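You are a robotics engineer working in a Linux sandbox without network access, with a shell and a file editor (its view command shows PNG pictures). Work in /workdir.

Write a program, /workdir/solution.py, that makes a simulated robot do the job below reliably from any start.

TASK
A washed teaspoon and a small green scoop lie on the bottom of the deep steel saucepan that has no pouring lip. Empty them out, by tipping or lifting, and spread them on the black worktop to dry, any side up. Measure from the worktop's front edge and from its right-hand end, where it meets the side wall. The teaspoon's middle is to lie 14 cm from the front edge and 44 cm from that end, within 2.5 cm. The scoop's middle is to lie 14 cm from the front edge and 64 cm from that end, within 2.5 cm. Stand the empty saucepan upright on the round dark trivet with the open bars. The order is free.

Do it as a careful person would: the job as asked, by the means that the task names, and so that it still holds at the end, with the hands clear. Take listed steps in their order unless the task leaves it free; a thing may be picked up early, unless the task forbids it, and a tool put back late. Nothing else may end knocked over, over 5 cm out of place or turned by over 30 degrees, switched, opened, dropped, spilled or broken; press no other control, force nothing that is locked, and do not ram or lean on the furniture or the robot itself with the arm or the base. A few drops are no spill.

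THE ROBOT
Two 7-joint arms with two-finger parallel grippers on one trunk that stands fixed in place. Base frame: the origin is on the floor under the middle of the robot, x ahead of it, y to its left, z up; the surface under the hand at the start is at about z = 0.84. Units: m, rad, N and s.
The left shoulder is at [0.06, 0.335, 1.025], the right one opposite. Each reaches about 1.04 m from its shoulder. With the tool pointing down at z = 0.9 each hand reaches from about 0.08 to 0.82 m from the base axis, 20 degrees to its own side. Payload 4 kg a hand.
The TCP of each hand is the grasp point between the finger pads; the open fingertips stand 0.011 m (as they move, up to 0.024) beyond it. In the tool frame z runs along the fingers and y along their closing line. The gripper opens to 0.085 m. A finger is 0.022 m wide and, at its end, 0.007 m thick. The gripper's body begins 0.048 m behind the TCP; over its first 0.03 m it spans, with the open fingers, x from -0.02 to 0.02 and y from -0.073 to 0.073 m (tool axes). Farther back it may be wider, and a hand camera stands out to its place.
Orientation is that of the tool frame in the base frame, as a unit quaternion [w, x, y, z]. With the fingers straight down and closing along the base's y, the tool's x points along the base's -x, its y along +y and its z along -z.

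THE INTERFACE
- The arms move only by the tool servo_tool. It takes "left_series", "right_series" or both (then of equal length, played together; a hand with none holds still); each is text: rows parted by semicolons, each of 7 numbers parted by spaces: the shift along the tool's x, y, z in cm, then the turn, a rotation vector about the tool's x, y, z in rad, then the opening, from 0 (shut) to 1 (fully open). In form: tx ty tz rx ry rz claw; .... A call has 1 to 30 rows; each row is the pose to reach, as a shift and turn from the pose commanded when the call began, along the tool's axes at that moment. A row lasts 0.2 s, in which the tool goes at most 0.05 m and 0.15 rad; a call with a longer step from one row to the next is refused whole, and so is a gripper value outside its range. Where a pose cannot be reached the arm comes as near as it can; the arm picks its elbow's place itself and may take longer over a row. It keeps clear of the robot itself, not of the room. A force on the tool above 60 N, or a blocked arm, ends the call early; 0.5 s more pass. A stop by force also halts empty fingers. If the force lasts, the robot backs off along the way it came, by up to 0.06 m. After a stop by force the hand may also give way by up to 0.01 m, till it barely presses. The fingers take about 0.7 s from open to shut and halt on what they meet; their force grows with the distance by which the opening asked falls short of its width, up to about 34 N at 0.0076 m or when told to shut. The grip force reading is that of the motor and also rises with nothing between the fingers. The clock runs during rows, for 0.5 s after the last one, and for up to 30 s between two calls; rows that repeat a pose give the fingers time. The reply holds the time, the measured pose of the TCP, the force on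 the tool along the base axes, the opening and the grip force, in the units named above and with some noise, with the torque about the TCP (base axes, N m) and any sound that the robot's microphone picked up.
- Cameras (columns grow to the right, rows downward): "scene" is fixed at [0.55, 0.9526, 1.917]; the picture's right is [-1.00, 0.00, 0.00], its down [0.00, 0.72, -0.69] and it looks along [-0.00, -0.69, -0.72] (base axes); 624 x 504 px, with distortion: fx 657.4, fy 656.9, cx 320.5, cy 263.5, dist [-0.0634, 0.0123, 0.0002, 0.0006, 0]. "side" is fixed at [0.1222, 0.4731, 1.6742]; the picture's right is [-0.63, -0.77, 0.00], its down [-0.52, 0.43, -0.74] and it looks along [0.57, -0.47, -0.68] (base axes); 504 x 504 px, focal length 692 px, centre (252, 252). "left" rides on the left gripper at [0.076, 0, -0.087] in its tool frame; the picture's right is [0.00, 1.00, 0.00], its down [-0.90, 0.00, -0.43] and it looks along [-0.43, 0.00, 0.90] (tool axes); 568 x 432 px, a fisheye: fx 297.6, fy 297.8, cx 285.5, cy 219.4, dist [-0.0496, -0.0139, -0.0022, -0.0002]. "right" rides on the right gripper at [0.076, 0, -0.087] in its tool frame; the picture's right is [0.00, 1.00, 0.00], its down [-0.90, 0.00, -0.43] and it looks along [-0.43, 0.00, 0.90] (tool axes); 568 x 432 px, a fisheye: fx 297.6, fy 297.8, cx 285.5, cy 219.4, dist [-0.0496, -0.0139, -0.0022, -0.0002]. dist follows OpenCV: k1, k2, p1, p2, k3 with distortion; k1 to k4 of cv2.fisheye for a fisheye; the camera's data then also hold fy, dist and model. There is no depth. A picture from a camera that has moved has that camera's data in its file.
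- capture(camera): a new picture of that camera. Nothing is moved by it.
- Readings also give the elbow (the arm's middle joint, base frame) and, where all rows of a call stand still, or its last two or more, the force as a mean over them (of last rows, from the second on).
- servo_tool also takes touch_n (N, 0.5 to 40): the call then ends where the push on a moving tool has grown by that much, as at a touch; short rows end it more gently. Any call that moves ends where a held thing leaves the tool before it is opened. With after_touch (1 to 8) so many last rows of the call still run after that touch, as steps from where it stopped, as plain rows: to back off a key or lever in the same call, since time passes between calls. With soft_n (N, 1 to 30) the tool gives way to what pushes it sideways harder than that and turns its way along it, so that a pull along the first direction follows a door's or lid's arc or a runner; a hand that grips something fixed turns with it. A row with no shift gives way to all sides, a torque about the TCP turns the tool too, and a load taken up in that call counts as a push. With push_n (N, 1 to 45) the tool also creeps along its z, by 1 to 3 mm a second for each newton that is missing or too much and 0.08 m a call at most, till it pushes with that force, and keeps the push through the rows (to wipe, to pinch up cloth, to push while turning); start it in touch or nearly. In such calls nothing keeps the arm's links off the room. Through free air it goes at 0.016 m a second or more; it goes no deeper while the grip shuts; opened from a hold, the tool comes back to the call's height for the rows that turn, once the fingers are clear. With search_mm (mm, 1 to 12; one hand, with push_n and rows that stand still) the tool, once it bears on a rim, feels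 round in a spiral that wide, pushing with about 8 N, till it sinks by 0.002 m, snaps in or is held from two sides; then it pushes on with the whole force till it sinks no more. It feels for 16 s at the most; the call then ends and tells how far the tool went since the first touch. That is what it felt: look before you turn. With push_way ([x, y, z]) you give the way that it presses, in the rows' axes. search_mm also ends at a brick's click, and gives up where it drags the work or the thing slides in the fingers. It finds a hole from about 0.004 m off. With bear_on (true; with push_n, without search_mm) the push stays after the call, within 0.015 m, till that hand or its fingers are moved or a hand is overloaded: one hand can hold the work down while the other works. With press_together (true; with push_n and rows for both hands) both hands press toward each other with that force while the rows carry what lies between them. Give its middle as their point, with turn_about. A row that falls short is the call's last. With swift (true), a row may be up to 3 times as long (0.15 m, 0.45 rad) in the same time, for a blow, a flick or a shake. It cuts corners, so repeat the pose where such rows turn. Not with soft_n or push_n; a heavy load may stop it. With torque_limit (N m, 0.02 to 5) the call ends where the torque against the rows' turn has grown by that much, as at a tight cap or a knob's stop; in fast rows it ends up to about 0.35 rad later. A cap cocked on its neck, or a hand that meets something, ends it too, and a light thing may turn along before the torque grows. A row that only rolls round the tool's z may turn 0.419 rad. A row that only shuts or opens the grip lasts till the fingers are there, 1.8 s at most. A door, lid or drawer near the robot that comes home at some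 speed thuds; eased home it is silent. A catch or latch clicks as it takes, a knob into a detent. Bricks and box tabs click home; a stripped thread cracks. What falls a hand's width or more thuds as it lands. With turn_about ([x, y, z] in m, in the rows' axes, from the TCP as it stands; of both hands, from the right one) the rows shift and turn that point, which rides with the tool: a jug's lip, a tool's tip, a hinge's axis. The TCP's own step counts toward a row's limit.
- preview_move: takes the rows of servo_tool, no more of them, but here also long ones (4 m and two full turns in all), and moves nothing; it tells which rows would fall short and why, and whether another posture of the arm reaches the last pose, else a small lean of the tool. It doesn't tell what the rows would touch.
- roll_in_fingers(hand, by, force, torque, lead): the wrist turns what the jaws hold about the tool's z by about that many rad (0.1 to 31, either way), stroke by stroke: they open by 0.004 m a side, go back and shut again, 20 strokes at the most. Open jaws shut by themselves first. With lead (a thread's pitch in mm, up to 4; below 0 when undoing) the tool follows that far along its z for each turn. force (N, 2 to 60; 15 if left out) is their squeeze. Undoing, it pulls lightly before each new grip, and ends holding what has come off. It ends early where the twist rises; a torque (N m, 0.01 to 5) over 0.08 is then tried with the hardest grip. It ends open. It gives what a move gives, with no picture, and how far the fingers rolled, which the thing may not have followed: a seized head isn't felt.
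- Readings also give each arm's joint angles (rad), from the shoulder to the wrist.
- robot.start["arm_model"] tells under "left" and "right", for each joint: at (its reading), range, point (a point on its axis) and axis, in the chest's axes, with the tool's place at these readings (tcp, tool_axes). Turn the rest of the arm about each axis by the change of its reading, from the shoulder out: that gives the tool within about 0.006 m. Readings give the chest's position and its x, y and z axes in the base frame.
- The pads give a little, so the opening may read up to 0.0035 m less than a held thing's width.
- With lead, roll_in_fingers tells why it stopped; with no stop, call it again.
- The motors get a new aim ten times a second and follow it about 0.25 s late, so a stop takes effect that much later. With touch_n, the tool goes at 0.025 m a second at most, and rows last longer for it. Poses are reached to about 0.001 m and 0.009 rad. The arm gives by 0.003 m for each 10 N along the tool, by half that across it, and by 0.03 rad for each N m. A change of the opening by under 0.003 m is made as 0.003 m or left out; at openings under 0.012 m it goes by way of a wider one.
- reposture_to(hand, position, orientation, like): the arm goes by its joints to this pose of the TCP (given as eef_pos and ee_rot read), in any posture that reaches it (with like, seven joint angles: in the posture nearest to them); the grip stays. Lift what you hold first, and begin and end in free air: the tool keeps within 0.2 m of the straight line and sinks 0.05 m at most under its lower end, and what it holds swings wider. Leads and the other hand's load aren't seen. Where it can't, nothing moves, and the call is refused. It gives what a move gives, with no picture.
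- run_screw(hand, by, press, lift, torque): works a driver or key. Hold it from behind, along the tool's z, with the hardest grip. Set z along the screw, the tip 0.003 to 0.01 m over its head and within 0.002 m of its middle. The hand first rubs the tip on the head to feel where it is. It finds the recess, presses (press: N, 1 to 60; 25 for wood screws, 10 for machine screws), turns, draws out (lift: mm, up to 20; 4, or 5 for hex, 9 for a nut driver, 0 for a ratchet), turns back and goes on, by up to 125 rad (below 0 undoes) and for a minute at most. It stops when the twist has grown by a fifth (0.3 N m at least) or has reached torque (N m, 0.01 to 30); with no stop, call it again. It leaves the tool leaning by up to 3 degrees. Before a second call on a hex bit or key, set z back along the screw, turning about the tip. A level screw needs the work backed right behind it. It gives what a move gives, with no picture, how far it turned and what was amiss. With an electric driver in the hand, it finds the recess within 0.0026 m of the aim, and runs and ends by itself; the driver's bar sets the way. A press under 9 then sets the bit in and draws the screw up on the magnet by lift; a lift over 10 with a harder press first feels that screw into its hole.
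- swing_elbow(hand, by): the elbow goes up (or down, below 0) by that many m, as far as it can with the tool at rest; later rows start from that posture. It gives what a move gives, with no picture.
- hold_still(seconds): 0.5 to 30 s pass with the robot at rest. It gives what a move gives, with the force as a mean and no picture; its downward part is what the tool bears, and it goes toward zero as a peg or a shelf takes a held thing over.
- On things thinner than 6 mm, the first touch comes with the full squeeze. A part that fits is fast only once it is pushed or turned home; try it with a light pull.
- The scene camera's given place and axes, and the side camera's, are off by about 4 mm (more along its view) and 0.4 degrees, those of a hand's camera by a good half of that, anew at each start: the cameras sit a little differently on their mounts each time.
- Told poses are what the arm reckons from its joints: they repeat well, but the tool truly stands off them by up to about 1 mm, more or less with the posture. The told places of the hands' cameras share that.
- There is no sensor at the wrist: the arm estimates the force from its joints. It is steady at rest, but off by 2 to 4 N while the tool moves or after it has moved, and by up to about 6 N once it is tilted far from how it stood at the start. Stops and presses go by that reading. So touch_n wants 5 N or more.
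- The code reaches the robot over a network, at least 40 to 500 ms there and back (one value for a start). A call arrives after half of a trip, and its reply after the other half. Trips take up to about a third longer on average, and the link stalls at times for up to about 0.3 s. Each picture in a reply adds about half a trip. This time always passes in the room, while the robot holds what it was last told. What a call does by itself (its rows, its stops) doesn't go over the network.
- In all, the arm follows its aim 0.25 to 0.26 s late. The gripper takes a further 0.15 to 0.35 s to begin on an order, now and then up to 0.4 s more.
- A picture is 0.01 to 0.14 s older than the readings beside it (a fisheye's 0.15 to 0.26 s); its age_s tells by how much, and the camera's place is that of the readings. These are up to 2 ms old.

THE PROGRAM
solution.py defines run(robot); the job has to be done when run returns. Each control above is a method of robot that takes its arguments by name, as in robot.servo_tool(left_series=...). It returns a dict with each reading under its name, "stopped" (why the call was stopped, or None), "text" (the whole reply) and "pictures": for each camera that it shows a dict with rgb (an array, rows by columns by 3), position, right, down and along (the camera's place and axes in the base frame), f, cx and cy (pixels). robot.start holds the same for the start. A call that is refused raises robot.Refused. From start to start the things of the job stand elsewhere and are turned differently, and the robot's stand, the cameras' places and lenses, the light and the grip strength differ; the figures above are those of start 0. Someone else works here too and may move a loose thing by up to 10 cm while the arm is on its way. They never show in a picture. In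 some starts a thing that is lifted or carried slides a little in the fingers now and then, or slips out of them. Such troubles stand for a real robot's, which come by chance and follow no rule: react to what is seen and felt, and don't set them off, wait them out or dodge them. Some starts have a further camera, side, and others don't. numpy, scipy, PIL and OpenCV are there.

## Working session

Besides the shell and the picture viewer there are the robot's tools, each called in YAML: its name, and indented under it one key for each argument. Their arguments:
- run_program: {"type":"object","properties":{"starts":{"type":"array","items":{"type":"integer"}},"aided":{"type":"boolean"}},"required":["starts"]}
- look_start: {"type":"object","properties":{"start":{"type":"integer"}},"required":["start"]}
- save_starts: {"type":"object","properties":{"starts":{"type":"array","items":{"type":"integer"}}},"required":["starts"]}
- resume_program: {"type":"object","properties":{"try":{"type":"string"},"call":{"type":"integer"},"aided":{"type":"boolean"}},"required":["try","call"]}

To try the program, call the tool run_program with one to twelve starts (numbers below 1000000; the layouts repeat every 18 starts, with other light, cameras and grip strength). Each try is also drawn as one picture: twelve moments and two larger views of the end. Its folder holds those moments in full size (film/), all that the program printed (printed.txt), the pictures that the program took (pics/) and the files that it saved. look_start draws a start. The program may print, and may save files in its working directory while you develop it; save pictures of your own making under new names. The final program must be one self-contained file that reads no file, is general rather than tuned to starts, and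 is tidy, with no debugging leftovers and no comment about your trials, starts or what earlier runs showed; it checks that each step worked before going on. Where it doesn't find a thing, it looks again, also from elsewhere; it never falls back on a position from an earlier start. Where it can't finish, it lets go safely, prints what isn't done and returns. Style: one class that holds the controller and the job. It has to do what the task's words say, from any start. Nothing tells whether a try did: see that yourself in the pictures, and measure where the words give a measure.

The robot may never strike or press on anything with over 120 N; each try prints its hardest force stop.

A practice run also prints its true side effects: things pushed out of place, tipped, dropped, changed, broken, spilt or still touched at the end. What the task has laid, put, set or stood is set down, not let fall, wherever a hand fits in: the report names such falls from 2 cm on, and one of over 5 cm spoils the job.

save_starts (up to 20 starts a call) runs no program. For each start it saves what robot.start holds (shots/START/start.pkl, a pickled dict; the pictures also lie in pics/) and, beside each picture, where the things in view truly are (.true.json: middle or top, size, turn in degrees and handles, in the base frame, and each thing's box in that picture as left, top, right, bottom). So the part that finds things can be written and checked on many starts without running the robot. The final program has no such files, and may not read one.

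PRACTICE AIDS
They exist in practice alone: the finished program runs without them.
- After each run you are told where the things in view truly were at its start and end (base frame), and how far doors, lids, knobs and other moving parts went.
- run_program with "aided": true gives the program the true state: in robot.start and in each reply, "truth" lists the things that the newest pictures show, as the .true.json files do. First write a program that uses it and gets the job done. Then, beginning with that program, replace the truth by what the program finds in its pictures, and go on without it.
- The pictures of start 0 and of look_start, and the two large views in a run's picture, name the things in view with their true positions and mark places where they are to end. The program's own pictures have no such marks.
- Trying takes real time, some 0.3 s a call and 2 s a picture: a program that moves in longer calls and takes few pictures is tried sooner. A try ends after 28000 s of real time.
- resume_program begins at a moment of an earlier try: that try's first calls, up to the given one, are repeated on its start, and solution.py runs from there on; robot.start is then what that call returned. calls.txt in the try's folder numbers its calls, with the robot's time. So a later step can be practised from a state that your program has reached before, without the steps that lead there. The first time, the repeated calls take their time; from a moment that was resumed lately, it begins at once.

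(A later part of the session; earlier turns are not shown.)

View /tmp/sc0.png

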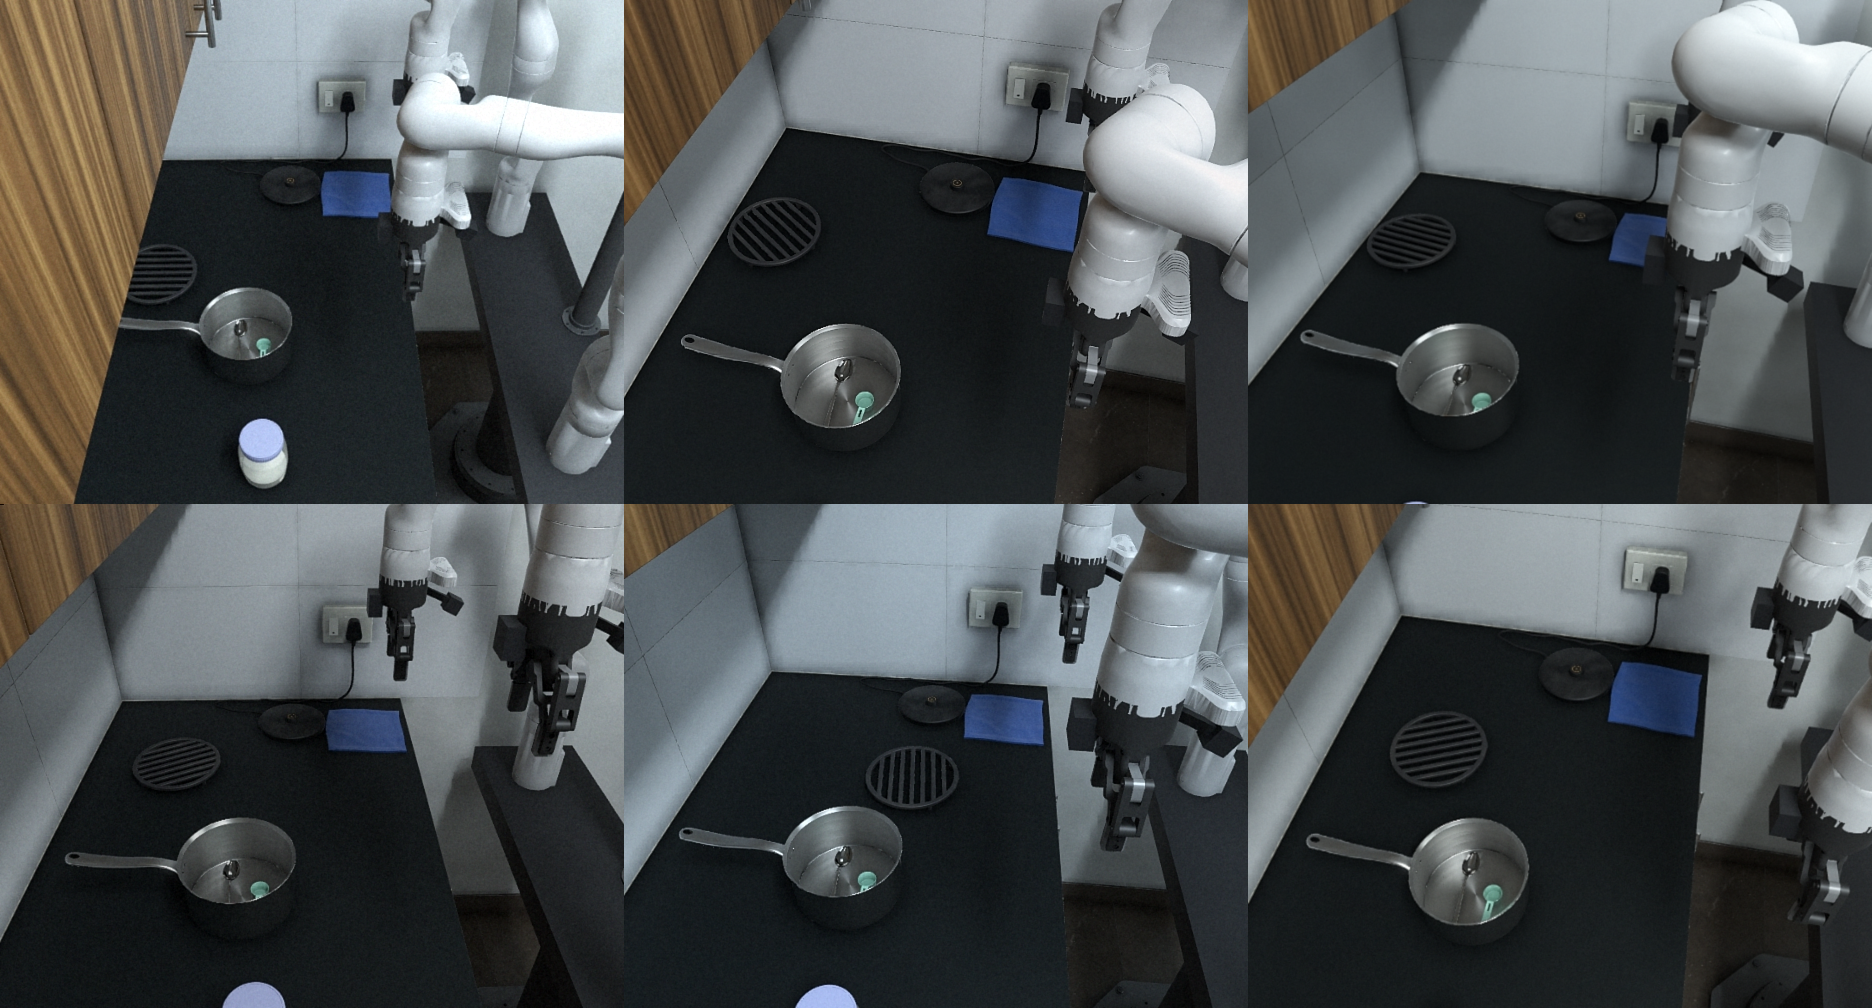

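View /tmp/sc1.png

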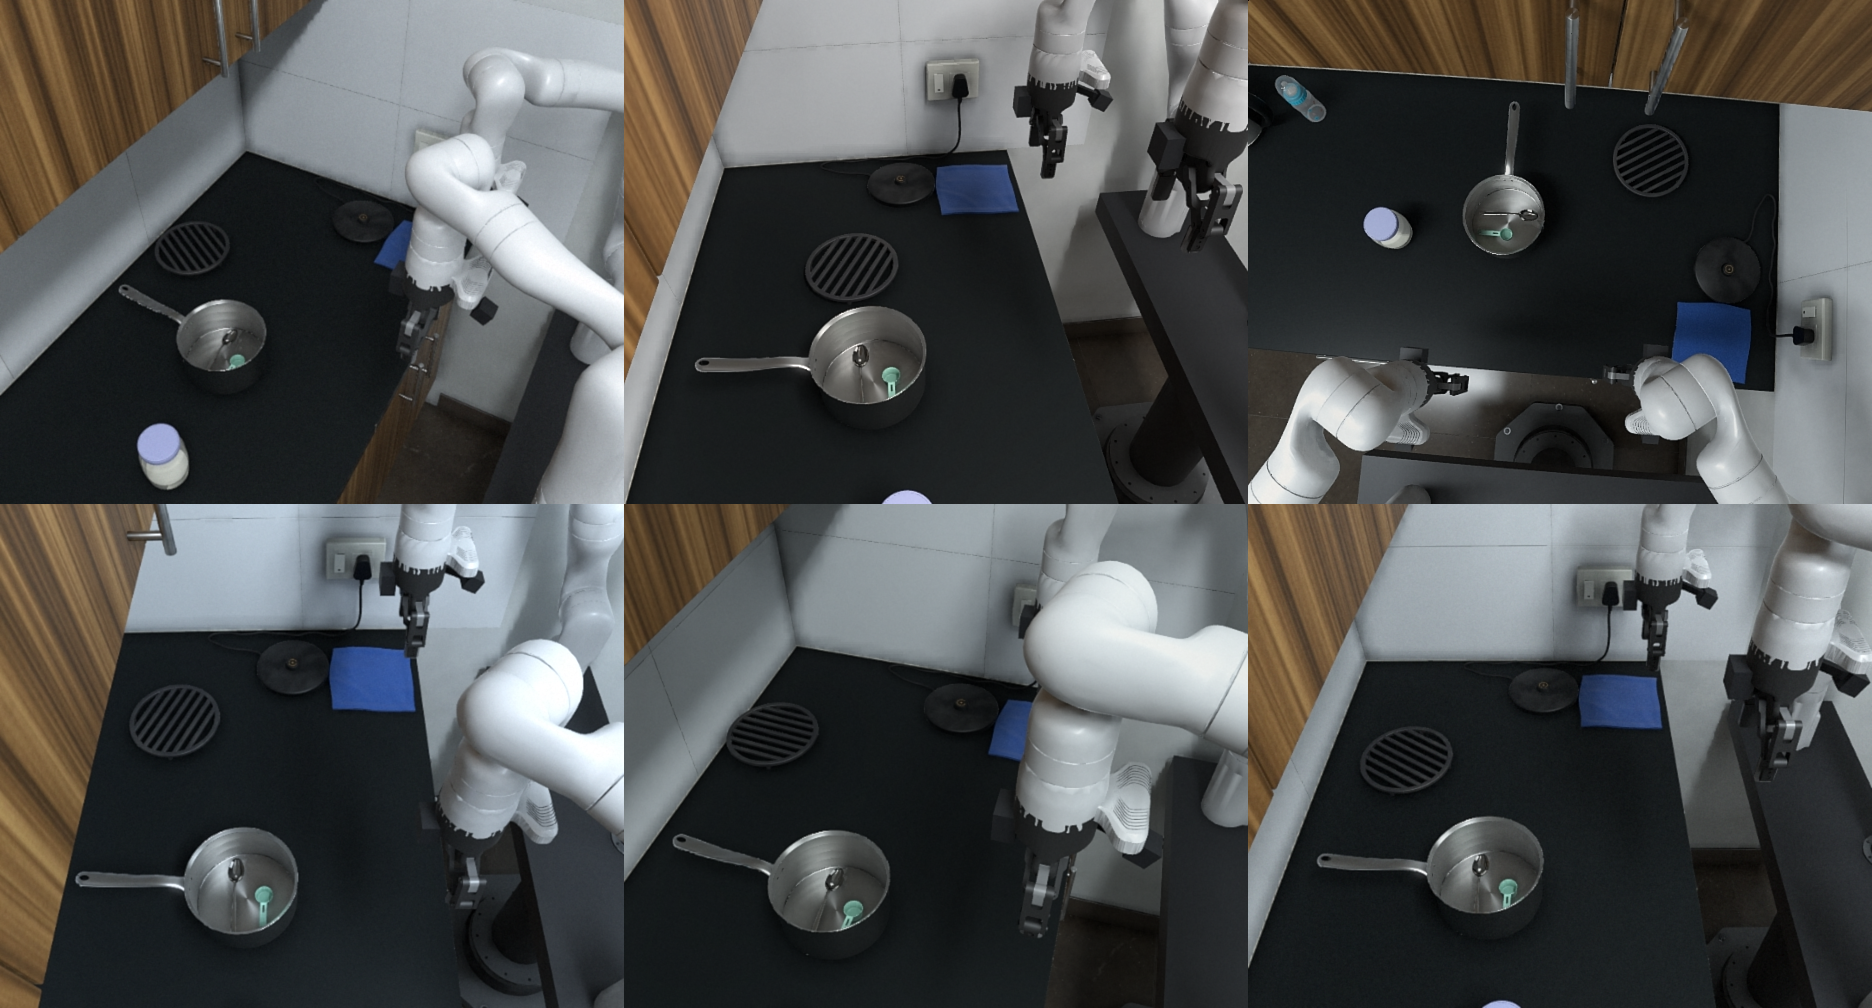

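View /tmp/sc2.png

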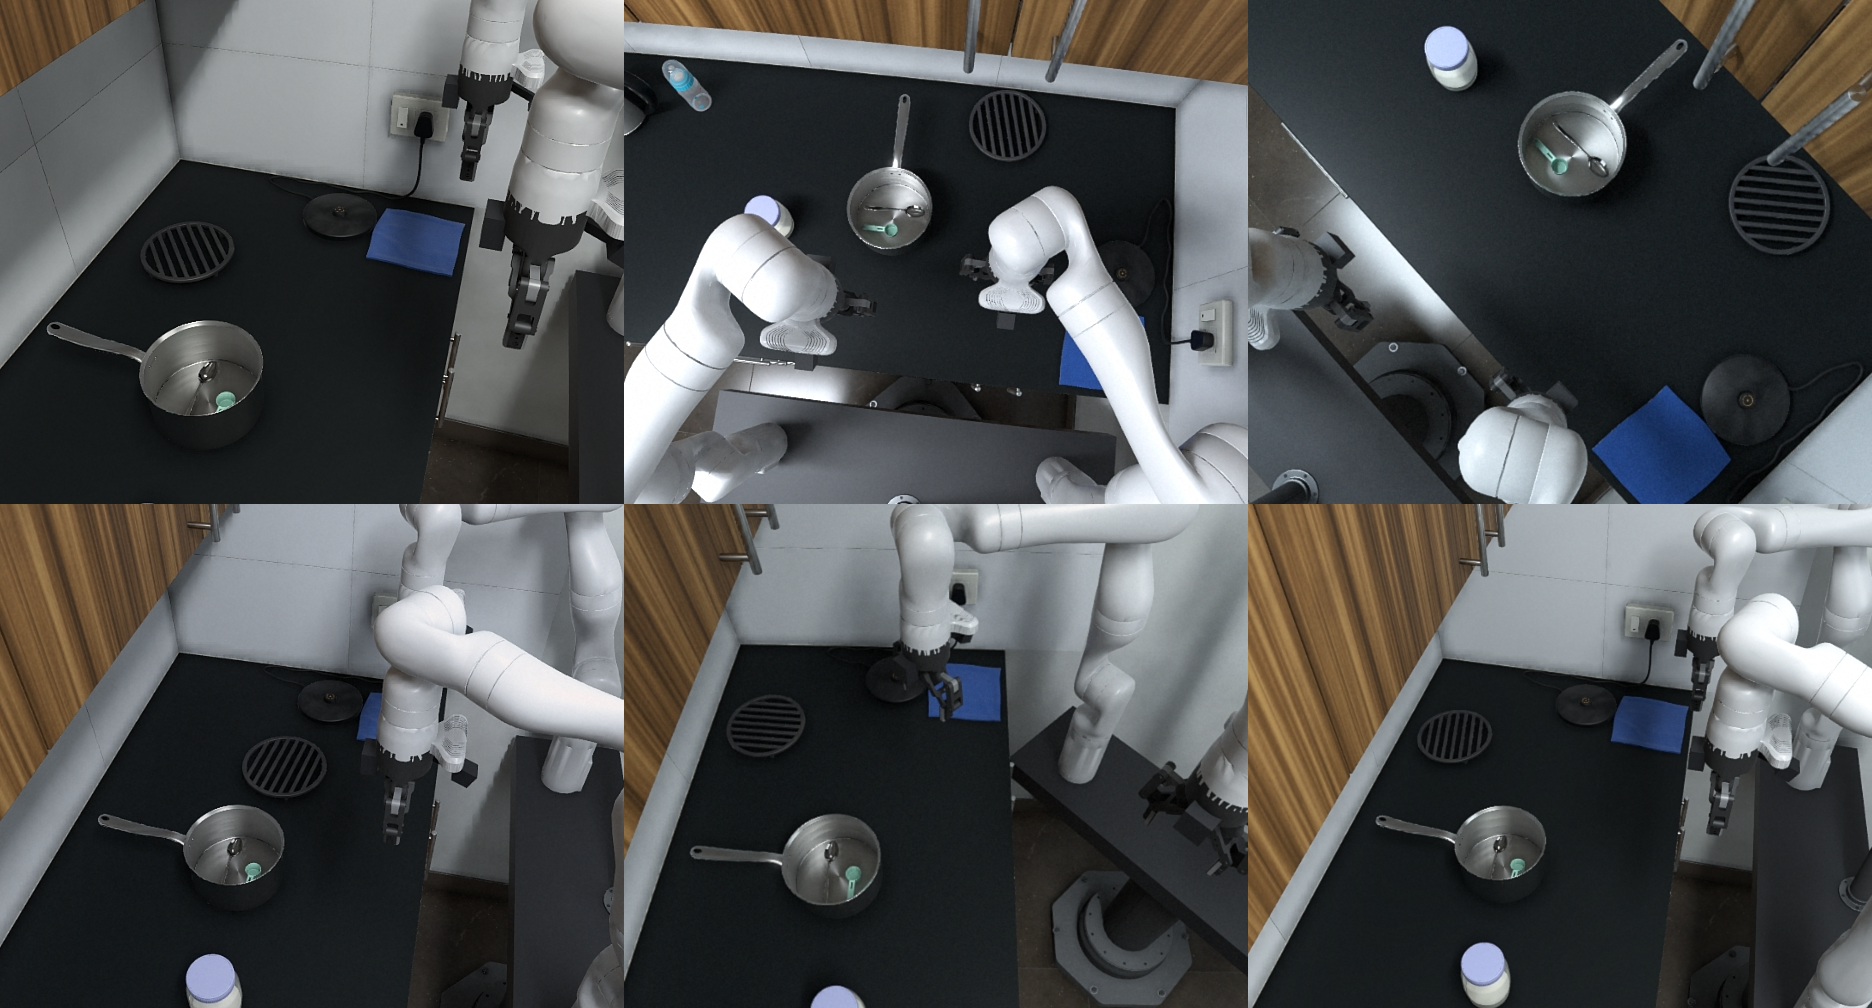

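```bash
cd /workdir; cat > tr.py <<'E'
import json,glob,pickle,sys
def truth(i):
    T={}
    for f in sorted(glob.glob(f'shots/{i}/pics/*.true.json')):
        for t in json.load(open(f))['things']: T.setdefault(t['name'],t)
    return T
if __name__=='__main__':
  for i in (map(int,sys.argv[1:]) if len(sys.argv)>1 else range(18)):
    T=truth(i); d=pickle.load(open(f'shots/{i}/start.pkl','rb'))
    print('---',i,list(d['pictures']),d['left_eef_pos'],d['right_eef_pos'],d['pictures']['scene']['position'])
    for n,t in T.items():
        if n in('teaspoon','measuring scoop','saucepan','trivet','black stone worktop'):
            print('  ',n,t.get('centre',t.get('top')),t.get('size'),t.get('yaw'),t.get('handles'))
    print('   other:',[(n,t.get('centre',t.get('top'))[:2]) for n,t in T.items() if n not in('teaspoon','measuring scoop','saucepan','trivet','black stone worktop','kettle plug','side wall socket switch','jar lid')])
E
python3 tr.py
```

```text
--- 0 ['scene', 'right', 'left', 'side'] [0.4057, 0.2155, 1.1355] [0.3587, -0.1141, 1.17] [0.55   0.9526 1.917 ]
   teaspoon [0.71, 0.15, 0.852] [0.14, 0.029, 0.014] -90.0 [[0.71, 0.169, 0.852]]
   black stone worktop [0.69, 0.4, 0.84] [1.24, 0.6] -90.0 None
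   measuring scoop [0.66, 0.176, 0.854] [0.08, 0.028, 0.018] -90.0 [[0.66, 0.198, 0.861]]
   saucepan [0.773, 0.15, 0.889] [0.344, 0.178, 0.097] 0.0 [[0.883, 0.15, 0.925]]
   trivet [0.91, -0.054, 0.849] [0.18, 0.18, 0.018] 1.0 None
   other: [('milk powder jar', [0.645, 0.408]), ('dish cloth', [0.453, -0.338])]
--- 1 ['scene', 'right', 'left', 'side'] [0.4169, 0.1933, 1.1467] [0.4246, -0.1765, 1.1202] [0.4836 0.592  1.7586]
   teaspoon [0.76, 0.15, 0.852] [0.14, 0.029, 0.014] -90.0 [[0.76, 0.169, 0.852]]
   black stone worktop [0.74, 0.4, 0.84] [1.24, 0.6] -90.0 None
   measuring scoop [0.71, 0.176, 0.854] [0.08, 0.028, 0.018] -90.0 [[0.71, 0.198, 0.861]]
   saucepan [0.823, 0.15, 0.889] [0.344, 0.178, 0.097] 0.0 [[0.933, 0.15, 0.925]]
   trivet [0.991, -0.166, 0.849] [0.18, 0.18, 0.018] -34.0 None
   other: [('dish cloth', [0.503, -0.338]), ('kettle base', [0.67, -0.365]), ('milk powder jar', [0.695, 0.408])]
--- 2 ['scene', 'right', 'left', 'side'] [0.4264, 0.1727, 1.1419] [0.431, -0.1604, 1.1297] [0.4423 0.6477 1.6224]
   teaspoon [0.76, 0.1, 0.852] [0.14, 0.029, 0.014] -90.0 [[0.76, 0.119, 0.852]]
   black stone worktop [0.74, 0.35, 0.84] [1.24, 0.6] -90.0 None
   measuring scoop [0.71, 0.126, 0.854] [0.08, 0.028, 0.018] -90.0 [[0.71, 0.148, 0.861]]
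   saucepan [0.823, 0.1, 0.889] [0.344, 0.178, 0.097] 0.0 [[0.933, 0.1, 0.925]]
   trivet [0.992, -0.262, 0.849] [0.18, 0.18, 0.018] 172.0 None
   other: [('dish cloth', [0.503, -0.388]), ('milk powder jar', [0.695, 0.358]), ('kettle base', [0.67, -0.415])]
--- 3 ['scene', 'right', 'left', 'side'] [0.3328, 0.1758, 1.2137] [0.4314, -0.1576, 1.126] [0.5792 0.7091 1.5448]
   teaspoon [0.71, 0.1, 0.852] [0.14, 0.029, 0.014] -90.0 [[0.71, 0.119, 0.852]]
   black stone worktop [0.69, 0.35, 0.84] [1.24, 0.6] -90.0 None
   measuring scoop [0.66, 0.126, 0.854] [0.08, 0.028, 0.018] -90.0 [[0.66, 0.148, 0.861]]
   saucepan [0.773, 0.1, 0.889] [0.344, 0.178, 0.097] 0.0 [[0.883, 0.1, 0.925]]
   trivet [0.856, -0.252, 0.849] [0.18, 0.18, 0.018] -155.0 None
   other: [('dish cloth', [0.453, -0.388]), ('kettle base', [0.62, -0.415])]
--- 4 ['scene', 'right', 'left', 'side'] [0.4094, 0.2096, 1.16] [0.4183, -0.1906, 1.1381] [0.5353 0.6149 1.5464]
   teaspoon [0.76, 0.1, 0.852] [0.14, 0.029, 0.014] -90.0 [[0.76, 0.119, 0.852]]
   black stone worktop [0.74, 0.35, 0.84] [1.24, 0.6] -90.0 None
   measuring scoop [0.71, 0.126, 0.854] [0.08, 0.028, 0.018] -90.0 [[0.71, 0.148, 0.861]]
   saucepan [0.823, 0.1, 0.889] [0.344, 0.178, 0.097] 0.0 [[0.933, 0.1, 0.925]]
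   trivet [0.677, -0.16, 0.849] [0.18, 0.18, 0.018] 97.0 None
   other: [('dish cloth', [0.503, -0.388]), ('milk powder jar', [0.695, 0.358]), ('kettle base', [0.67, -0.415])]
--- 5 ['scene', 'right', 'left', 'side'] [0.3376, 0.1663, 1.1925] [0.3572, -0.1181, 1.1926] [0.5132 0.5025 1.7599]
   teaspoon [0.76, 0.1, 0.852] [0.14, 0.029, 0.014] -90.0 [[0.76, 0.119, 0.852]]
   black stone worktop [0.74, 0.35, 0.84] [1.24, 0.6] -90.0 None
   measuring scoop [0.71, 0.126, 0.854] [0.08, 0.028, 0.018] -90.0 [[0.71, 0.148, 0.861]]
   saucepan [0.823, 0.1, 0.889] [0.344, 0.178, 0.097] 0.0 [[0.933, 0.1, 0.925]]
   trivet [0.887, -0.171, 0.849] [0.18, 0.18, 0.018] 25.0 None
   other: []
--- 6 ['scene', 'right', 'left', 'side'] [0.3416, 0.1587, 1.1889] [0.3654, -0.0921, 1.1703] [0.1901 0.766  1.9728]
   teaspoon [0.76, 0.15, 0.852] [0.14, 0.029, 0.014] -90.0 [[0.76, 0.169, 0.852]]
   black stone worktop [0.74, 0.4, 0.84] [1.24, 0.6] -90.0 None
   measuring scoop [0.71, 0.176, 0.854] [0.08, 0.028, 0.018] -90.0 [[0.71, 0.198, 0.861]]
   saucepan [0.823, 0.15, 0.889] [0.344, 0.178, 0.097] 0.0 [[0.933, 0.15, 0.925]]
   trivet [0.992, -0.082, 0.849] [0.18, 0.18, 0.018] 152.0 None
   other: [('dish cloth', [0.503, -0.338])]
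--- 7 ['scene', 'right', 'left', 'side'] [0.3528, 0.1332, 1.1981] [0.4342, -0.1497, 1.0937] [0.6706 0.5761 1.6073]
   teaspoon [0.76, 0.1, 0.852] [0.14, 0.029, 0.014] -90.0 [[0.76, 0.119, 0.852]]
   black stone worktop [0.74, 0.35, 0.84] [1.24, 0.6] -90.0 None
   measuring scoop [0.71, 0.126, 0.854] [0.08, 0.028, 0.018] -90.0 [[0.71, 0.148, 0.861]]
   saucepan [0.823, 0.1, 0.889] [0.344, 0.178, 0.097] 0.0 [[0.933, 0.1, 0.925]]
   trivet [0.778, -0.16, 0.849] [0.18, 0.18, 0.018] -116.0 None
   other: [('dish cloth', [0.503, -0.387]), ('kettle base', [0.67, -0.415])]
--- 8 ['scene', 'right', 'left', 'side'] [0.4035, 0.2209, 1.1247] [0.4368, -0.1446, 1.0931] [0.4955 0.0026 1.9702]
   teaspoon [0.76, 0.15, 0.852] [0.14, 0.029, 0.014] -90.0 [[0.76, 0.169, 0.852]]
   black stone worktop [0.74, 0.4, 0.84] [1.24, 0.6] -90.0 None
   measuring scoop [0.71, 0.176, 0.854] [0.08, 0.028, 0.018] -90.0 [[0.71, 0.198, 0.861]]
   saucepan [0.823, 0.15, 0.889] [0.344, 0.178, 0.097] 0.0 [[0.933, 0.15, 0.925]]
   trivet [0.917, -0.173, 0.849] [0.18, 0.18, 0.018] 123.0 None
   other: [('dish cloth', [0.503, -0.337]), ('kettle base', [0.67, -0.365]), ('milk powder jar', [0.695, 0.408])]
--- 9 ['scene', 'right', 'left', 'side'] [0.4074, 0.214, 1.1302] [0.4229, -0.1814, 1.1329] [0.5656 0.5145 1.8042]
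   teaspoon [0.71, 0.15, 0.852] [0.14, 0.029, 0.014] -90.0 [[0.71, 0.169, 0.852]]
   black stone worktop [0.69, 0.4, 0.84] [1.24, 0.6] -90.0 None
   measuring scoop [0.66, 0.176, 0.854] [0.08, 0.028, 0.018] -90.0 [[0.66, 0.198, 0.861]]
   saucepan [0.773, 0.15, 0.889] [0.344, 0.178, 0.097] 0.0 [[0.883, 0.15, 0.925]]
   trivet [0.855, -0.224, 0.849] [0.18, 0.18, 0.018] 66.0 None
   other: [('dish cloth', [0.453, -0.338]), ('milk powder jar', [0.645, 0.408]), ('kettle base', [0.62, -0.365]), ('kettle cord', [0.634, -0.459])]
--- 10 ['scene', 'right', 'left', 'side'] [0.39, 0.2436, 1.1656] [0.4348, -0.1499, 1.1174] [0.3912 0.6195 1.7198]
   teaspoon [0.71, 0.15, 0.852] [0.14, 0.029, 0.014] -90.0 [[0.71, 0.169, 0.852]]
   black stone worktop [0.69, 0.4, 0.84] [1.24, 0.6] -90.0 None
   measuring scoop [0.66, 0.176, 0.854] [0.08, 0.028, 0.018] -90.0 [[0.66, 0.198, 0.861]]
   saucepan [0.773, 0.15, 0.889] [0.344, 0.178, 0.097] 0.0 [[0.883, 0.15, 0.925]]
   trivet [0.96, -0.186, 0.849] [0.18, 0.18, 0.018] -3.0 None
   other: [('dish cloth', [0.453, -0.338]), ('kettle base', [0.62, -0.365]), ('milk powder jar', [0.645, 0.408]), ('kettle cord', [0.634, -0.459])]
--- 11 ['scene', 'right', 'left', 'side'] [0.3387, 0.1636, 1.1962] [0.4244, -0.1776, 1.0938] [0.5588 0.6707 1.6853]
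   teaspoon [0.71, 0.15, 0.852] [0.14, 0.029, 0.014] -90.0 [[0.71, 0.169, 0.852]]
   black stone worktop [0.69, 0.4, 0.84] [1.24, 0.6] -90.0 None
   measuring scoop [0.66, 0.176, 0.854] [0.08, 0.028, 0.018] -90.0 [[0.66, 0.198, 0.861]]
   saucepan [0.773, 0.15, 0.889] [0.344, 0.178, 0.097] 0.0 [[0.883, 0.15, 0.925]]
   trivet [0.883, -0.148, 0.849] [0.18, 0.18, 0.018] 148.0 None
   other: [('dish cloth', [0.453, -0.338]), ('kettle base', [0.62, -0.365]), ('kettle cord', [0.634, -0.459])]
--- 12 ['scene', 'right', 'left', 'side'] [0.3423, 0.1569, 1.1682] [0.4226, -0.1814, 1.1401] [0.4135 0.6656 1.6339]
   teaspoon [0.76, 0.15, 0.852] [0.14, 0.029, 0.014] -90.0 [[0.76, 0.169, 0.852]]
   black stone worktop [0.74, 0.4, 0.84] [1.24, 0.6] -90.0 None
   measuring scoop [0.71, 0.176, 0.854] [0.08, 0.028, 0.018] -90.0 [[0.71, 0.198, 0.861]]
   saucepan [0.823, 0.15, 0.889] [0.344, 0.178, 0.097] 0.0 [[0.933, 0.15, 0.925]]
   trivet [0.923, -0.164, 0.849] [0.18, 0.18, 0.018] 130.0 None
   other: [('dish cloth', [0.503, -0.338]), ('kettle base', [0.67, -0.365])]
--- 13 ['scene', 'right', 'left', 'side'] [0.3515, 0.1331, 1.1746] [0.4407, -0.1303, 1.0937] [ 0.2817 -0.0424  1.9471]
   teaspoon [0.61, 0.1, 0.852] [0.14, 0.029, 0.014] -90.0 [[0.61, 0.119, 0.852]]
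   black stone worktop [0.59, 0.35, 0.84] [1.24, 0.6] -90.0 None
   measuring scoop [0.56, 0.126, 0.854] [0.08, 0.028, 0.018] -90.0 [[0.56, 0.148, 0.861]]
   saucepan [0.673, 0.1, 0.889] [0.344, 0.178, 0.097] 0.0 [[0.783, 0.1, 0.925]]
   trivet [0.844, -0.135, 0.849] [0.18, 0.18, 0.018] -167.0 None
   other: [('dish cloth', [0.353, -0.388]), ('kettle base', [0.52, -0.415]), ('milk powder jar', [0.545, 0.358])]
--- 14 ['scene', 'right', 'left', 'side'] [0.3561, 0.1228, 1.1711] [0.4271, -0.1704, 1.1137] [ 0.5311 -0.1099  1.985 ]
   teaspoon [0.76, 0.1, 0.852] [0.14, 0.029, 0.014] -90.0 [[0.76, 0.119, 0.852]]
   black stone worktop [0.74, 0.35, 0.84] [1.24, 0.6] -90.0 None
   measuring scoop [0.71, 0.126, 0.854] [0.08, 0.028, 0.018] -90.0 [[0.71, 0.148, 0.861]]
   saucepan [0.823, 0.1, 0.889] [0.344, 0.178, 0.097] 0.0 [[0.933, 0.1, 0.925]]
   trivet [0.95, -0.211, 0.849] [0.18, 0.18, 0.018] -48.0 None
   other: [('dish cloth', [0.503, -0.388]), ('kettle base', [0.67, -0.415])]
--- 15 ['scene', 'right', 'left', 'side'] [0.4131, 0.2019, 1.1442] [0.4322, -0.1576, 1.1169] [0.3886 0.8218 1.8571]
   teaspoon [0.71, 0.15, 0.852] [0.14, 0.029, 0.014] -90.0 [[0.71, 0.169, 0.852]]
   black stone worktop [0.69, 0.4, 0.84] [1.24, 0.6] -90.0 None
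   measuring scoop [0.66, 0.176, 0.854] [0.08, 0.028, 0.018] -90.0 [[0.66, 0.198, 0.861]]
   saucepan [0.773, 0.15, 0.889] [0.344, 0.178, 0.097] 0.0 [[0.883, 0.15, 0.925]]
   trivet [0.672, -0.129, 0.849] [0.18, 0.18, 0.018] 83.0 None
   other: [('dish cloth', [0.453, -0.338]), ('kettle base', [0.62, -0.365]), ('milk powder jar', [0.645, 0.408]), ('kettle cord', [0.634, -0.459])]
--- 16 ['scene', 'right', 'left', 'side'] [0.375, -0.0322, 1.2241] [0.3921, -0.4887, 1.1192] [ 0.7886 -0.0222  1.8182]
   teaspoon [0.679, -0.467, 0.852] [0.14, 0.029, 0.014] -135.0 [[0.692, -0.453, 0.852]]
   black stone worktop [0.841, -0.276, 0.84] [1.24, 0.6] -135.0 None
   measuring scoop [0.662, -0.413, 0.854] [0.08, 0.028, 0.018] -135.0 [[0.677, -0.397, 0.861]]
   saucepan [0.724, -0.511, 0.889] [0.344, 0.178, 0.097] -45.0 [[0.801, -0.589, 0.925]]
   trivet [0.567, -0.863, 0.849] [0.18, 0.18, 0.018] 132.0 None
   other: [('dish cloth', [0.152, -0.63]), ('kettle base', [0.251, -0.767])]
--- 17 ['scene', 'right', 'left', 'side'] [0.3136, 0.2082, 1.2049] [0.3586, -0.1136, 1.1545] [0.3928 0.866  1.9605]
   teaspoon [0.71, 0.15, 0.852] [0.14, 0.029, 0.014] -90.0 [[0.71, 0.169, 0.852]]
   black stone worktop [0.69, 0.4, 0.84] [1.24, 0.6] -90.0 None
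   measuring scoop [0.66, 0.176, 0.854] [0.08, 0.028, 0.018] -90.0 [[0.66, 0.198, 0.861]]
   saucepan [0.773, 0.15, 0.889] [0.344, 0.178, 0.097] 0.0 [[0.883, 0.15, 0.925]]
   trivet [0.909, -0.187, 0.849] [0.18, 0.18, 0.018] 102.0 None
   other: [('dish cloth', [0.453, -0.338])]
```

look_start:
  start: 16

```text
clock: 0.0
left_eef_pos: [0.375, -0.0322, 1.2241]
left_ee_rot: [0.001, -0.001, 1.0, 0.0]
left_wrist_force: [0.0, 0.0, 0.0]
left_moment: [0.0, 0.0, 0.0]
left_width: 0.0851
left_grip_force: 0.0
left_joint angles: [0.908, 0.483, 0.14, 0.639, -0.072, 2.021, 2.325]
left_elbow: [0.185, 0.1789, 1.397]
right_eef_pos: [0.3921, -0.4887, 1.1192]
right_ee_rot: [-0.001, 0.0, 1.0, 0.001]
right_wrist_force: [0.0, 0.0, 0.0]
right_moment: [0.0, 0.0, 0.0]
right_width: 0.0851
right_grip_force: 0.1
right_joint angles: [-0.021, 0.131, 0.506, 1.497, -0.063, 1.532, -2.616]
right_elbow: [0.1178, -0.3371, 1.4422]
chest position: [-0.0001, -0.0001, 1.0249]
chest axes: [[1.0, 0.0, 0.0], [0.0, 1.0, 0.0], [0.0, 0.0, 1.0]]
pictures: runs/002_start16/pics/000_scene.png, runs/002_start16/pics/000_right.png, runs/002_start16/pics/000_left.png, runs/002_start16/pics/000_side.png
```

save_starts:
  starts: [18,19,20,21,22,23,24,25,26,27,28,29,30,31,32,33,34,35,52,70]

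```text
shots/18: start.pkl, pics/000_scene.true.json, pics/000_right.true.json, pics/000_left.true.json, pics/000_side.true.json
shots/19: start.pkl, pics/000_scene.true.json, pics/000_right.true.json, pics/000_left.true.json, pics/000_side.true.json
shots/20: start.pkl, pics/000_scene.true.json, pics/000_right.true.json, pics/000_left.true.json, pics/000_side.true.json
shots/21: start.pkl, pics/000_scene.true.json, pics/000_right.true.json, pics/000_left.true.json, pics/000_side.true.json
shots/22: start.pkl, pics/000_scene.true.json, pics/000_right.true.json, pics/000_left.true.json, pics/000_side.true.json
shots/23: start.pkl, pics/000_scene.true.json, pics/000_right.true.json, pics/000_left.true.json, pics/000_side.true.json
shots/24: start.pkl, pics/000_scene.true.json, pics/000_right.true.json, pics/000_left.true.json, pics/000_side.true.json
shots/25: start.pkl, pics/000_scene.true.json, pics/000_right.true.json, pics/000_left.true.json, pics/000_side.true.json
shots/26: start.pkl, pics/000_scene.true.json, pics/000_right.true.json, pics/000_left.true.json, pics/000_side.true.json
shots/27: start.pkl, pics/000_scene.true.json, pics/000_right.true.json, pics/000_left.true.json, pics/000_side.true.json
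shots/28: start.pkl, pics/000_scene.true.json, pics/000_right.true.json, pics/000_left.true.json, pics/000_side.true.json
shots/29: start.pkl, pics/000_scene.true.json, pics/000_right.true.json, pics/000_left.true.json, pics/000_side.true.json
shots/30: start.pkl, pics/000_scene.true.json, pics/000_right.true.json, pics/000_left.true.json, pics/000_side.true.json
shots/31: start.pkl, pics/000_scene.true.json, pics/000_right.true.json, pics/000_left.true.json, pics/000_side.true.json
shots/32: start.pkl, pics/000_scene.true.json, pics/000_right.true.json, pics/000_left.true.json, pics/000_side.true.json
shots/33: start.pkl, pics/000_scene.true.json, pics/000_right.true.json, pics/000_left.true.json, pics/000_side.true.json
shots/34: start.pkl, pics/000_scene.true.json, pics/000_right.true.json, pics/000_left.true.json, pics/000_side.true.json
shots/35: start.pkl, pics/000_scene.true.json, pics/000_right.true.json, pics/000_left.true.json, pics/000_side.true.json
shots/52: start.pkl, pics/000_scene.true.json, pics/000_right.true.json, pics/000_left.true.json, pics/000_side.true.json
shots/70: start.pkl, pics/000_scene.true.json, pics/000_right.true.json, pics/000_left.true.json, pics/000_side.true.json
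```

```bash
cd /workdir; python3 tr.py 18 19 20 21 34 52 70 31; python3 -c "
import cv2,numpy as np
a=[cv2.imread(f'runs/002_start16/pics/000_{c}.png') for c in ('scene','side','left','right')]
W=np.zeros((504+432,1140,3),np.uint8)
W[:504,:624]=a[0];W[:504,624:1128]=a[1];W[504:,:568]=a[2];W[504:,568:1136]=a[3]
cv2.imwrite('/tmp/a.png',W)
import pickle
for i in list(range(36))+[52,70]:
    d=pickle.load(open(f'shots/{i}/start.pkl','rb'))
    print(i,[(c,p['rgb'].shape[:2],p['f'],p.get('model'),np.round(p['position'],2).tolist()) for c,p in d['pictures'].items() if c!='right'])
"
```

```text
--- 18 ['scene', 'right', 'left', 'side'] [0.4105, 0.2072, 1.1221] [0.4419, -0.1247, 1.1303] [ 0.4627 -0.054   1.9336]
   teaspoon [0.71, 0.15, 0.852] [0.14, 0.029, 0.014] -90.0 [[0.71, 0.169, 0.852]]
   black stone worktop [0.69, 0.4, 0.84] [1.24, 0.6] -90.0 None
   measuring scoop [0.66, 0.176, 0.854] [0.08, 0.028, 0.018] -90.0 [[0.66, 0.198, 0.861]]
   saucepan [0.773, 0.15, 0.889] [0.344, 0.178, 0.097] 0.0 [[0.883, 0.15, 0.925]]
   trivet [0.91, -0.054, 0.849] [0.18, 0.18, 0.018] 1.0 None
   other: [('dish cloth', [0.453, -0.338]), ('milk powder jar', [0.645, 0.408]), ('kettle base', [0.62, -0.365])]
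--- 19 ['scene', 'right', 'left', 'side'] [0.3908, 0.2421, 1.1438] [0.3481, -0.1434, 1.1619] [0.5963 0.6439 1.7398]
   teaspoon [0.76, 0.15, 0.852] [0.14, 0.029, 0.014] -90.0 [[0.76, 0.169, 0.852]]
   black stone worktop [0.74, 0.4, 0.84] [1.24, 0.6] -90.0 None
   measuring scoop [0.71, 0.176, 0.854] [0.08, 0.028, 0.018] -90.0 [[0.71, 0.198, 0.861]]
   saucepan [0.823, 0.15, 0.889] [0.344, 0.178, 0.097] 0.0 [[0.933, 0.15, 0.925]]
   trivet [0.991, -0.166, 0.849] [0.18, 0.18, 0.018] -34.0 None
   other: [('dish cloth', [0.503, -0.338]), ('milk powder jar', [0.695, 0.408])]
--- 20 ['scene', 'right', 'left', 'side'] [0.3502, 0.1392, 1.1725] [0.3486, -0.1414, 1.1554] [0.664  0.7198 1.578 ]
   teaspoon [0.76, 0.1, 0.852] [0.14, 0.029, 0.014] -90.0 [[0.76, 0.119, 0.852]]
   black stone worktop [0.74, 0.35, 0.84] [1.24, 0.6] -90.0 None
   measuring scoop [0.71, 0.126, 0.854] [0.08, 0.028, 0.018] -90.0 [[0.71, 0.148, 0.861]]
   saucepan [0.823, 0.1, 0.889] [0.344, 0.178, 0.097] 0.0 [[0.933, 0.1, 0.925]]
   trivet [0.992, -0.262, 0.849] [0.18, 0.18, 0.018] 172.0 None
   other: [('dish cloth', [0.503, -0.387])]
--- 21 ['scene', 'right', 'left', 'side'] [0.3377, 0.1665, 1.193] [0.3382, -0.1636, 1.1898] [0.5423 0.5051 1.7729]
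   teaspoon [0.71, 0.1, 0.852] [0.14, 0.029, 0.014] -90.0 [[0.71, 0.119, 0.852]]
   black stone worktop [0.69, 0.35, 0.84] [1.24, 0.6] -90.0 None
   measuring scoop [0.66, 0.126, 0.854] [0.08, 0.028, 0.018] -90.0 [[0.66, 0.148, 0.861]]
   saucepan [0.773, 0.1, 0.889] [0.344, 0.178, 0.097] 0.0 [[0.883, 0.1, 0.925]]
   trivet [0.856, -0.252, 0.849] [0.18, 0.18, 0.018] -155.0 None
   other: [('dish cloth', [0.453, -0.387])]
--- 34 ['scene', 'right', 'left', 'side'] [0.3695, -0.0733, 1.1646] [0.308, -0.4474, 1.1994] [0.7654 0.0893 1.7257]
   teaspoon [0.679, -0.467, 0.852] [0.14, 0.029, 0.014] -135.0 [[0.693, -0.453, 0.852]]
   black stone worktop [0.842, -0.276, 0.84] [1.24, 0.6] -135.0 None
   measuring scoop [0.662, -0.413, 0.854] [0.08, 0.028, 0.018] -135.0 [[0.677, -0.397, 0.861]]
   saucepan [0.724, -0.511, 0.889] [0.344, 0.178, 0.097] -45.0 [[0.801, -0.589, 0.925]]
   trivet [0.567, -0.863, 0.849] [0.18, 0.18, 0.018] 132.0 None
   other: [('dish cloth', [0.152, -0.63])]
--- 52 ['scene', 'right', 'left', 'side'] [0.3732, -0.0473, 1.2237] [0.353, -0.413, 1.1562] [1.0538 0.0733 1.5423]
   teaspoon [0.679, -0.467, 0.852] [0.14, 0.029, 0.014] -135.0 [[0.692, -0.453, 0.852]]
   black stone worktop [0.841, -0.276, 0.84] [1.24, 0.6] -135.0 None
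   measuring scoop [0.662, -0.413, 0.854] [0.08, 0.028, 0.018] -135.0 [[0.677, -0.397, 0.861]]
   saucepan [0.724, -0.511, 0.889] [0.344, 0.178, 0.097] -45.0 [[0.801, -0.589, 0.925]]
   trivet [0.567, -0.863, 0.849] [0.18, 0.18, 0.018] 132.0 None
   other: [('dish cloth', [0.152, -0.63])]
--- 70 ['scene', 'right', 'left', 'side'] [0.457, -0.051, 1.1706] [0.3578, -0.4088, 1.1753] [0.892  0.0086 1.7531]
   teaspoon [0.679, -0.467, 0.852] [0.14, 0.029, 0.014] -135.0 [[0.692, -0.453, 0.852]]
   black stone worktop [0.841, -0.276, 0.84] [1.24, 0.6] -135.0 None
   measuring scoop [0.662, -0.413, 0.854] [0.08, 0.028, 0.018] -135.0 [[0.677, -0.397, 0.861]]
   saucepan [0.724, -0.511, 0.889] [0.344, 0.178, 0.097] -45.0 [[0.801, -0.589, 0.925]]
   trivet [0.567, -0.863, 0.849] [0.18, 0.18, 0.018] 132.0 None
   other: [('dish cloth', [0.152, -0.63])]
--- 31 ['scene', 'right', 'left', 'side'] [0.4023, 0.2228, 1.1676] [0.3382, -0.1658, 1.1973] [0.3663 0.9815 1.8645]
   teaspoon [0.61, 0.1, 0.852] [0.14, 0.029, 0.014] -90.0 [[0.61, 0.119, 0.852]]
   black stone worktop [0.59, 0.35, 0.84] [1.24, 0.6] -90.0 None
   measuring scoop [0.56, 0.126, 0.854] [0.08, 0.028, 0.018] -90.0 [[0.56, 0.148, 0.861]]
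   saucepan [0.673, 0.1, 0.889] [0.344, 0.178, 0.097] 0.0 [[0.783, 0.1, 0.925]]
   trivet [0.844, -0.135, 0.849] [0.18, 0.18, 0.018] -167.0 None
   other: [('milk powder jar', [0.545, 0.358]), ('dish cloth', [0.353, -0.388])]
0 [('scene', (504, 624), 657.4, 'radial', [0.55, 0.95, 1.92]), ('left', (432, 568), 297.6, 'fisheye', [0.33, 0.22, 1.22]), ('side', (504, 504), 692.4, None, [0.12, 0.47, 1.67])]
1 [('scene', (504, 624), 639.1, 'radial', [0.48, 0.59, 1.76]), ('left', (432, 568), 297.6, 'fisheye', [0.34, 0.19, 1.24]), ('side', (504, 504), 692.4, None, [0.31, 1.07, 2.31])]
2 [('scene', (504, 624), 620.7, 'radial', [0.44, 0.65, 1.62]), ('left', (432, 568), 297.6, 'fisheye', [0.35, 0.17, 1.23]), ('side', (504, 504), 692.4, None, [0.32, 1.01, 2.31])]
3 [('scene', (504, 624), 566.2, 'radial', [0.58, 0.71, 1.54]), ('left', (432, 568), 297.6, 'fisheye', [0.26, 0.18, 1.3]), ('side', (504, 504), 692.4, None, [0.01, 1.21, 1.94])]
4 [('scene', (504, 624), 541.5, 'radial', [0.54, 0.61, 1.55]), ('left', (432, 568), 297.6, 'fisheye', [0.33, 0.21, 1.25]), ('side', (504, 504), 692.4, None, [0.46, 1.05, 2.17])]
5 [('scene', (504, 624), 622.4, 'radial', [0.51, 0.5, 1.76]), ('left', (432, 568), 297.6, 'fisheye', [0.26, 0.17, 1.28]), ('side', (504, 504), 692.4, None, [0.04, 0.78, 2.35])]
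6 [('scene', (504, 624), 657.4, 'radial', [0.19, 0.77, 1.97]), ('left', (432, 568), 297.6, 'fisheye', [0.27, 0.16, 1.28]), ('side', (504, 504), 692.4, None, [0.41, 1.43, 1.95])]
7 [('scene', (504, 624), 536.2, 'radial', [0.67, 0.58, 1.61]), ('left', (432, 568), 297.6, 'fisheye', [0.28, 0.13, 1.29]), ('side', (504, 504), 692.4, None, [0.33, 0.82, 2.34])]
8 [('scene', (504, 624), 493.4, 'radial', [0.5, 0.0, 1.97]), ('left', (432, 568), 297.6, 'fisheye', [0.33, 0.22, 1.21]), ('side', (504, 504), 489.7, None, [0.59, 0.79, 1.5])]
9 [('scene', (504, 624), 600.9, 'radial', [0.57, 0.51, 1.8]), ('left', (432, 568), 297.6, 'fisheye', [0.33, 0.21, 1.22]), ('side', (504, 504), 692.4, None, [0.52, 1.07, 2.31])]
10 [('scene', (504, 624), 641.2, 'radial', [0.39, 0.62, 1.72]), ('left', (432, 568), 297.6, 'fisheye', [0.31, 0.24, 1.25]), ('side', (504, 504), 692.4, None, [0.19, 1.11, 2.25])]
11 [('scene', (504, 624), 597.8, 'radial', [0.56, 0.67, 1.69]), ('left', (432, 568), 297.6, 'fisheye', [0.26, 0.16, 1.28]), ('side', (504, 504), 692.4, None, [0.51, 1.22, 2.2])]
12 [('scene', (504, 624), 630.7, 'radial', [0.41, 0.67, 1.63]), ('left', (432, 568), 297.6, 'fisheye', [0.27, 0.16, 1.26]), ('side', (504, 504), 692.4, None, [0.21, 1.22, 2.09])]
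13 [('scene', (504, 624), 507.0, 'radial', [0.28, -0.04, 1.95]), ('left', (432, 568), 297.6, 'fisheye', [0.28, 0.13, 1.26]), ('side', (504, 504), 692.4, None, [0.21, 1.0, 1.75])]
14 [('scene', (504, 624), 657.4, 'radial', [0.53, -0.11, 1.98]), ('left', (432, 568), 297.6, 'fisheye', [0.28, 0.12, 1.26]), ('side', (504, 504), 557.3, None, [0.23, 0.6, 1.55])]
15 [('scene', (504, 624), 657.4, 'radial', [0.39, 0.82, 1.86]), ('left', (432, 568), 297.6, 'fisheye', [0.34, 0.2, 1.23]), ('side', (504, 504), 470.3, None, [0.51, -0.01, 1.86])]
16 [('scene', (504, 624), 532.6, 'radial', [0.79, -0.02, 1.82]), ('left', (432, 568), 297.6, 'fisheye', [0.3, -0.03, 1.31]), ('side', (504, 504), 692.4, None, [0.37, -0.06, 2.28])]
17 [('scene', (504, 624), 657.4, 'radial', [0.39, 0.87, 1.96]), ('left', (432, 568), 297.6, 'fisheye', [0.24, 0.21, 1.29]), ('side', (504, 504), 692.4, None, [-0.19, 1.05, 2.07])]
18 [('scene', (504, 624), 545.3, 'radial', [0.46, -0.05, 1.93]), ('left', (432, 568), 297.6, 'fisheye', [0.33, 0.21, 1.21]), ('side', (504, 504), 692.4, None, [-0.12, 0.84, 1.68])]
19 [('scene', (504, 624), 657.4, 'radial', [0.6, 0.64, 1.74]), ('left', (432, 568), 297.6, 'fisheye', [0.32, 0.24, 1.23]), ('side', (504, 504), 692.4, None, [0.41, 1.8, 2.28])]
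20 [('scene', (504, 624), 584.0, 'radial', [0.66, 0.72, 1.58]), ('left', (432, 568), 297.6, 'fisheye', [0.27, 0.14, 1.26]), ('side', (504, 504), 692.4, None, [-0.08, 1.62, 2.23])]
21 [('scene', (504, 624), 595.4, 'radial', [0.54, 0.51, 1.77]), ('left', (432, 568), 297.6, 'fisheye', [0.26, 0.17, 1.28]), ('side', (504, 504), 692.4, None, [0.46, 1.26, 2.06])]
22 [('scene', (504, 624), 657.4, 'radial', [0.47, 1.02, 2.2]), ('left', (432, 568), 297.6, 'fisheye', [0.34, 0.19, 1.21]), ('side', (504, 504), 588.1, None, [0.55, 0.52, 1.65])]
23 [('scene', (504, 624), 655.6, 'radial', [0.67, 0.5, 1.78]), ('left', (432, 568), 297.6, 'fisheye', [0.26, 0.17, 1.3]), ('side', (504, 504), 692.4, None, [0.28, 0.93, 2.33])]
24 [('scene', (504, 624), 657.4, 'radial', [0.56, 0.66, 1.74]), ('left', (432, 568), 297.6, 'fisheye', [0.31, 0.26, 1.28]), ('side', (504, 504), 692.4, None, [0.43, 1.2, 2.25])]
25 [('scene', (504, 624), 610.4, 'radial', [0.38, 0.51, 1.61]), ('left', (432, 568), 297.6, 'fisheye', [0.28, 0.13, 1.27]), ('side', (504, 504), 692.4, None, [0.58, 1.12, 2.12])]
26 [('scene', (504, 624), 568.7, 'radial', [0.62, 0.72, 1.62]), ('left', (432, 568), 297.6, 'fisheye', [0.25, 0.19, 1.29]), ('side', (504, 504), 692.4, None, [0.08, 1.17, 2.08])]
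27 [('scene', (504, 624), 593.9, 'radial', [0.44, 0.69, 1.61]), ('left', (432, 568), 297.6, 'fisheye', [0.26, 0.17, 1.28]), ('side', (504, 504), 692.4, None, [0.37, 1.04, 2.32])]
28 [('scene', (504, 624), 657.4, 'radial', [0.41, 0.53, 1.8]), ('left', (432, 568), 297.6, 'fisheye', [0.34, 0.19, 1.18]), ('side', (504, 504), 692.4, None, [0.16, 1.11, 2.24])]
29 [('scene', (504, 624), 657.4, 'radial', [0.55, 0.61, 1.75]), ('left', (432, 568), 297.6, 'fisheye', [0.31, 0.24, 1.25]), ('side', (504, 504), 692.4, None, [0.47, 1.23, 2.19])]
30 [('scene', (504, 624), 657.4, 'radial', [0.27, 0.53, 1.7]), ('left', (432, 568), 297.6, 'fisheye', [0.25, 0.19, 1.28]), ('side', (504, 504), 692.4, None, [0.38, 1.16, 2.22])]
31 [('scene', (504, 624), 657.4, 'radial', [0.37, 0.98, 1.86]), ('left', (432, 568), 297.6, 'fisheye', [0.33, 0.22, 1.26]), ('side', (504, 504), 692.4, None, [-0.17, 1.1, 2.12])]
32 [('scene', (504, 624), 633.3, 'radial', [0.43, 0.63, 1.65]), ('left', (432, 568), 297.6, 'fisheye', [0.34, 0.2, 1.24]), ('side', (504, 504), 692.4, None, [0.23, 1.18, 2.12])]
33 [('scene', (504, 624), 556.0, 'radial', [0.49, 0.48, 1.7]), ('left', (432, 568), 297.6, 'fisheye', [0.34, 0.2, 1.24]), ('side', (504, 504), 692.4, None, [0.39, 0.91, 2.31])]
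34 [('scene', (504, 624), 591.6, 'radial', [0.77, 0.09, 1.73]), ('left', (432, 568), 297.6, 'fisheye', [0.29, -0.07, 1.25]), ('side', (504, 504), 692.4, None, [0.99, 0.57, 2.26])]
35 [('scene', (504, 624), 609.4, 'radial', [0.45, 0.68, 1.66]), ('left', (432, 568), 297.6, 'fisheye', [0.25, 0.19, 1.3]), ('side', (504, 504), 692.4, None, [0.31, 1.23, 2.14])]
52 [('scene', (504, 624), 499.6, 'radial', [1.05, 0.07, 1.54]), ('left', (432, 568), 297.6, 'fisheye', [0.3, -0.05, 1.31]), ('side', (504, 504), 692.4, None, [0.46, 0.64, 1.67])]
70 [('scene', (504, 624), 582.0, 'radial', [0.89, 0.01, 1.75]), ('left', (432, 568), 297.6, 'fisheye', [0.38, -0.05, 1.26]), ('side', (504, 504), 692.4, None, [0.78, 0.61, 2.31])]
```

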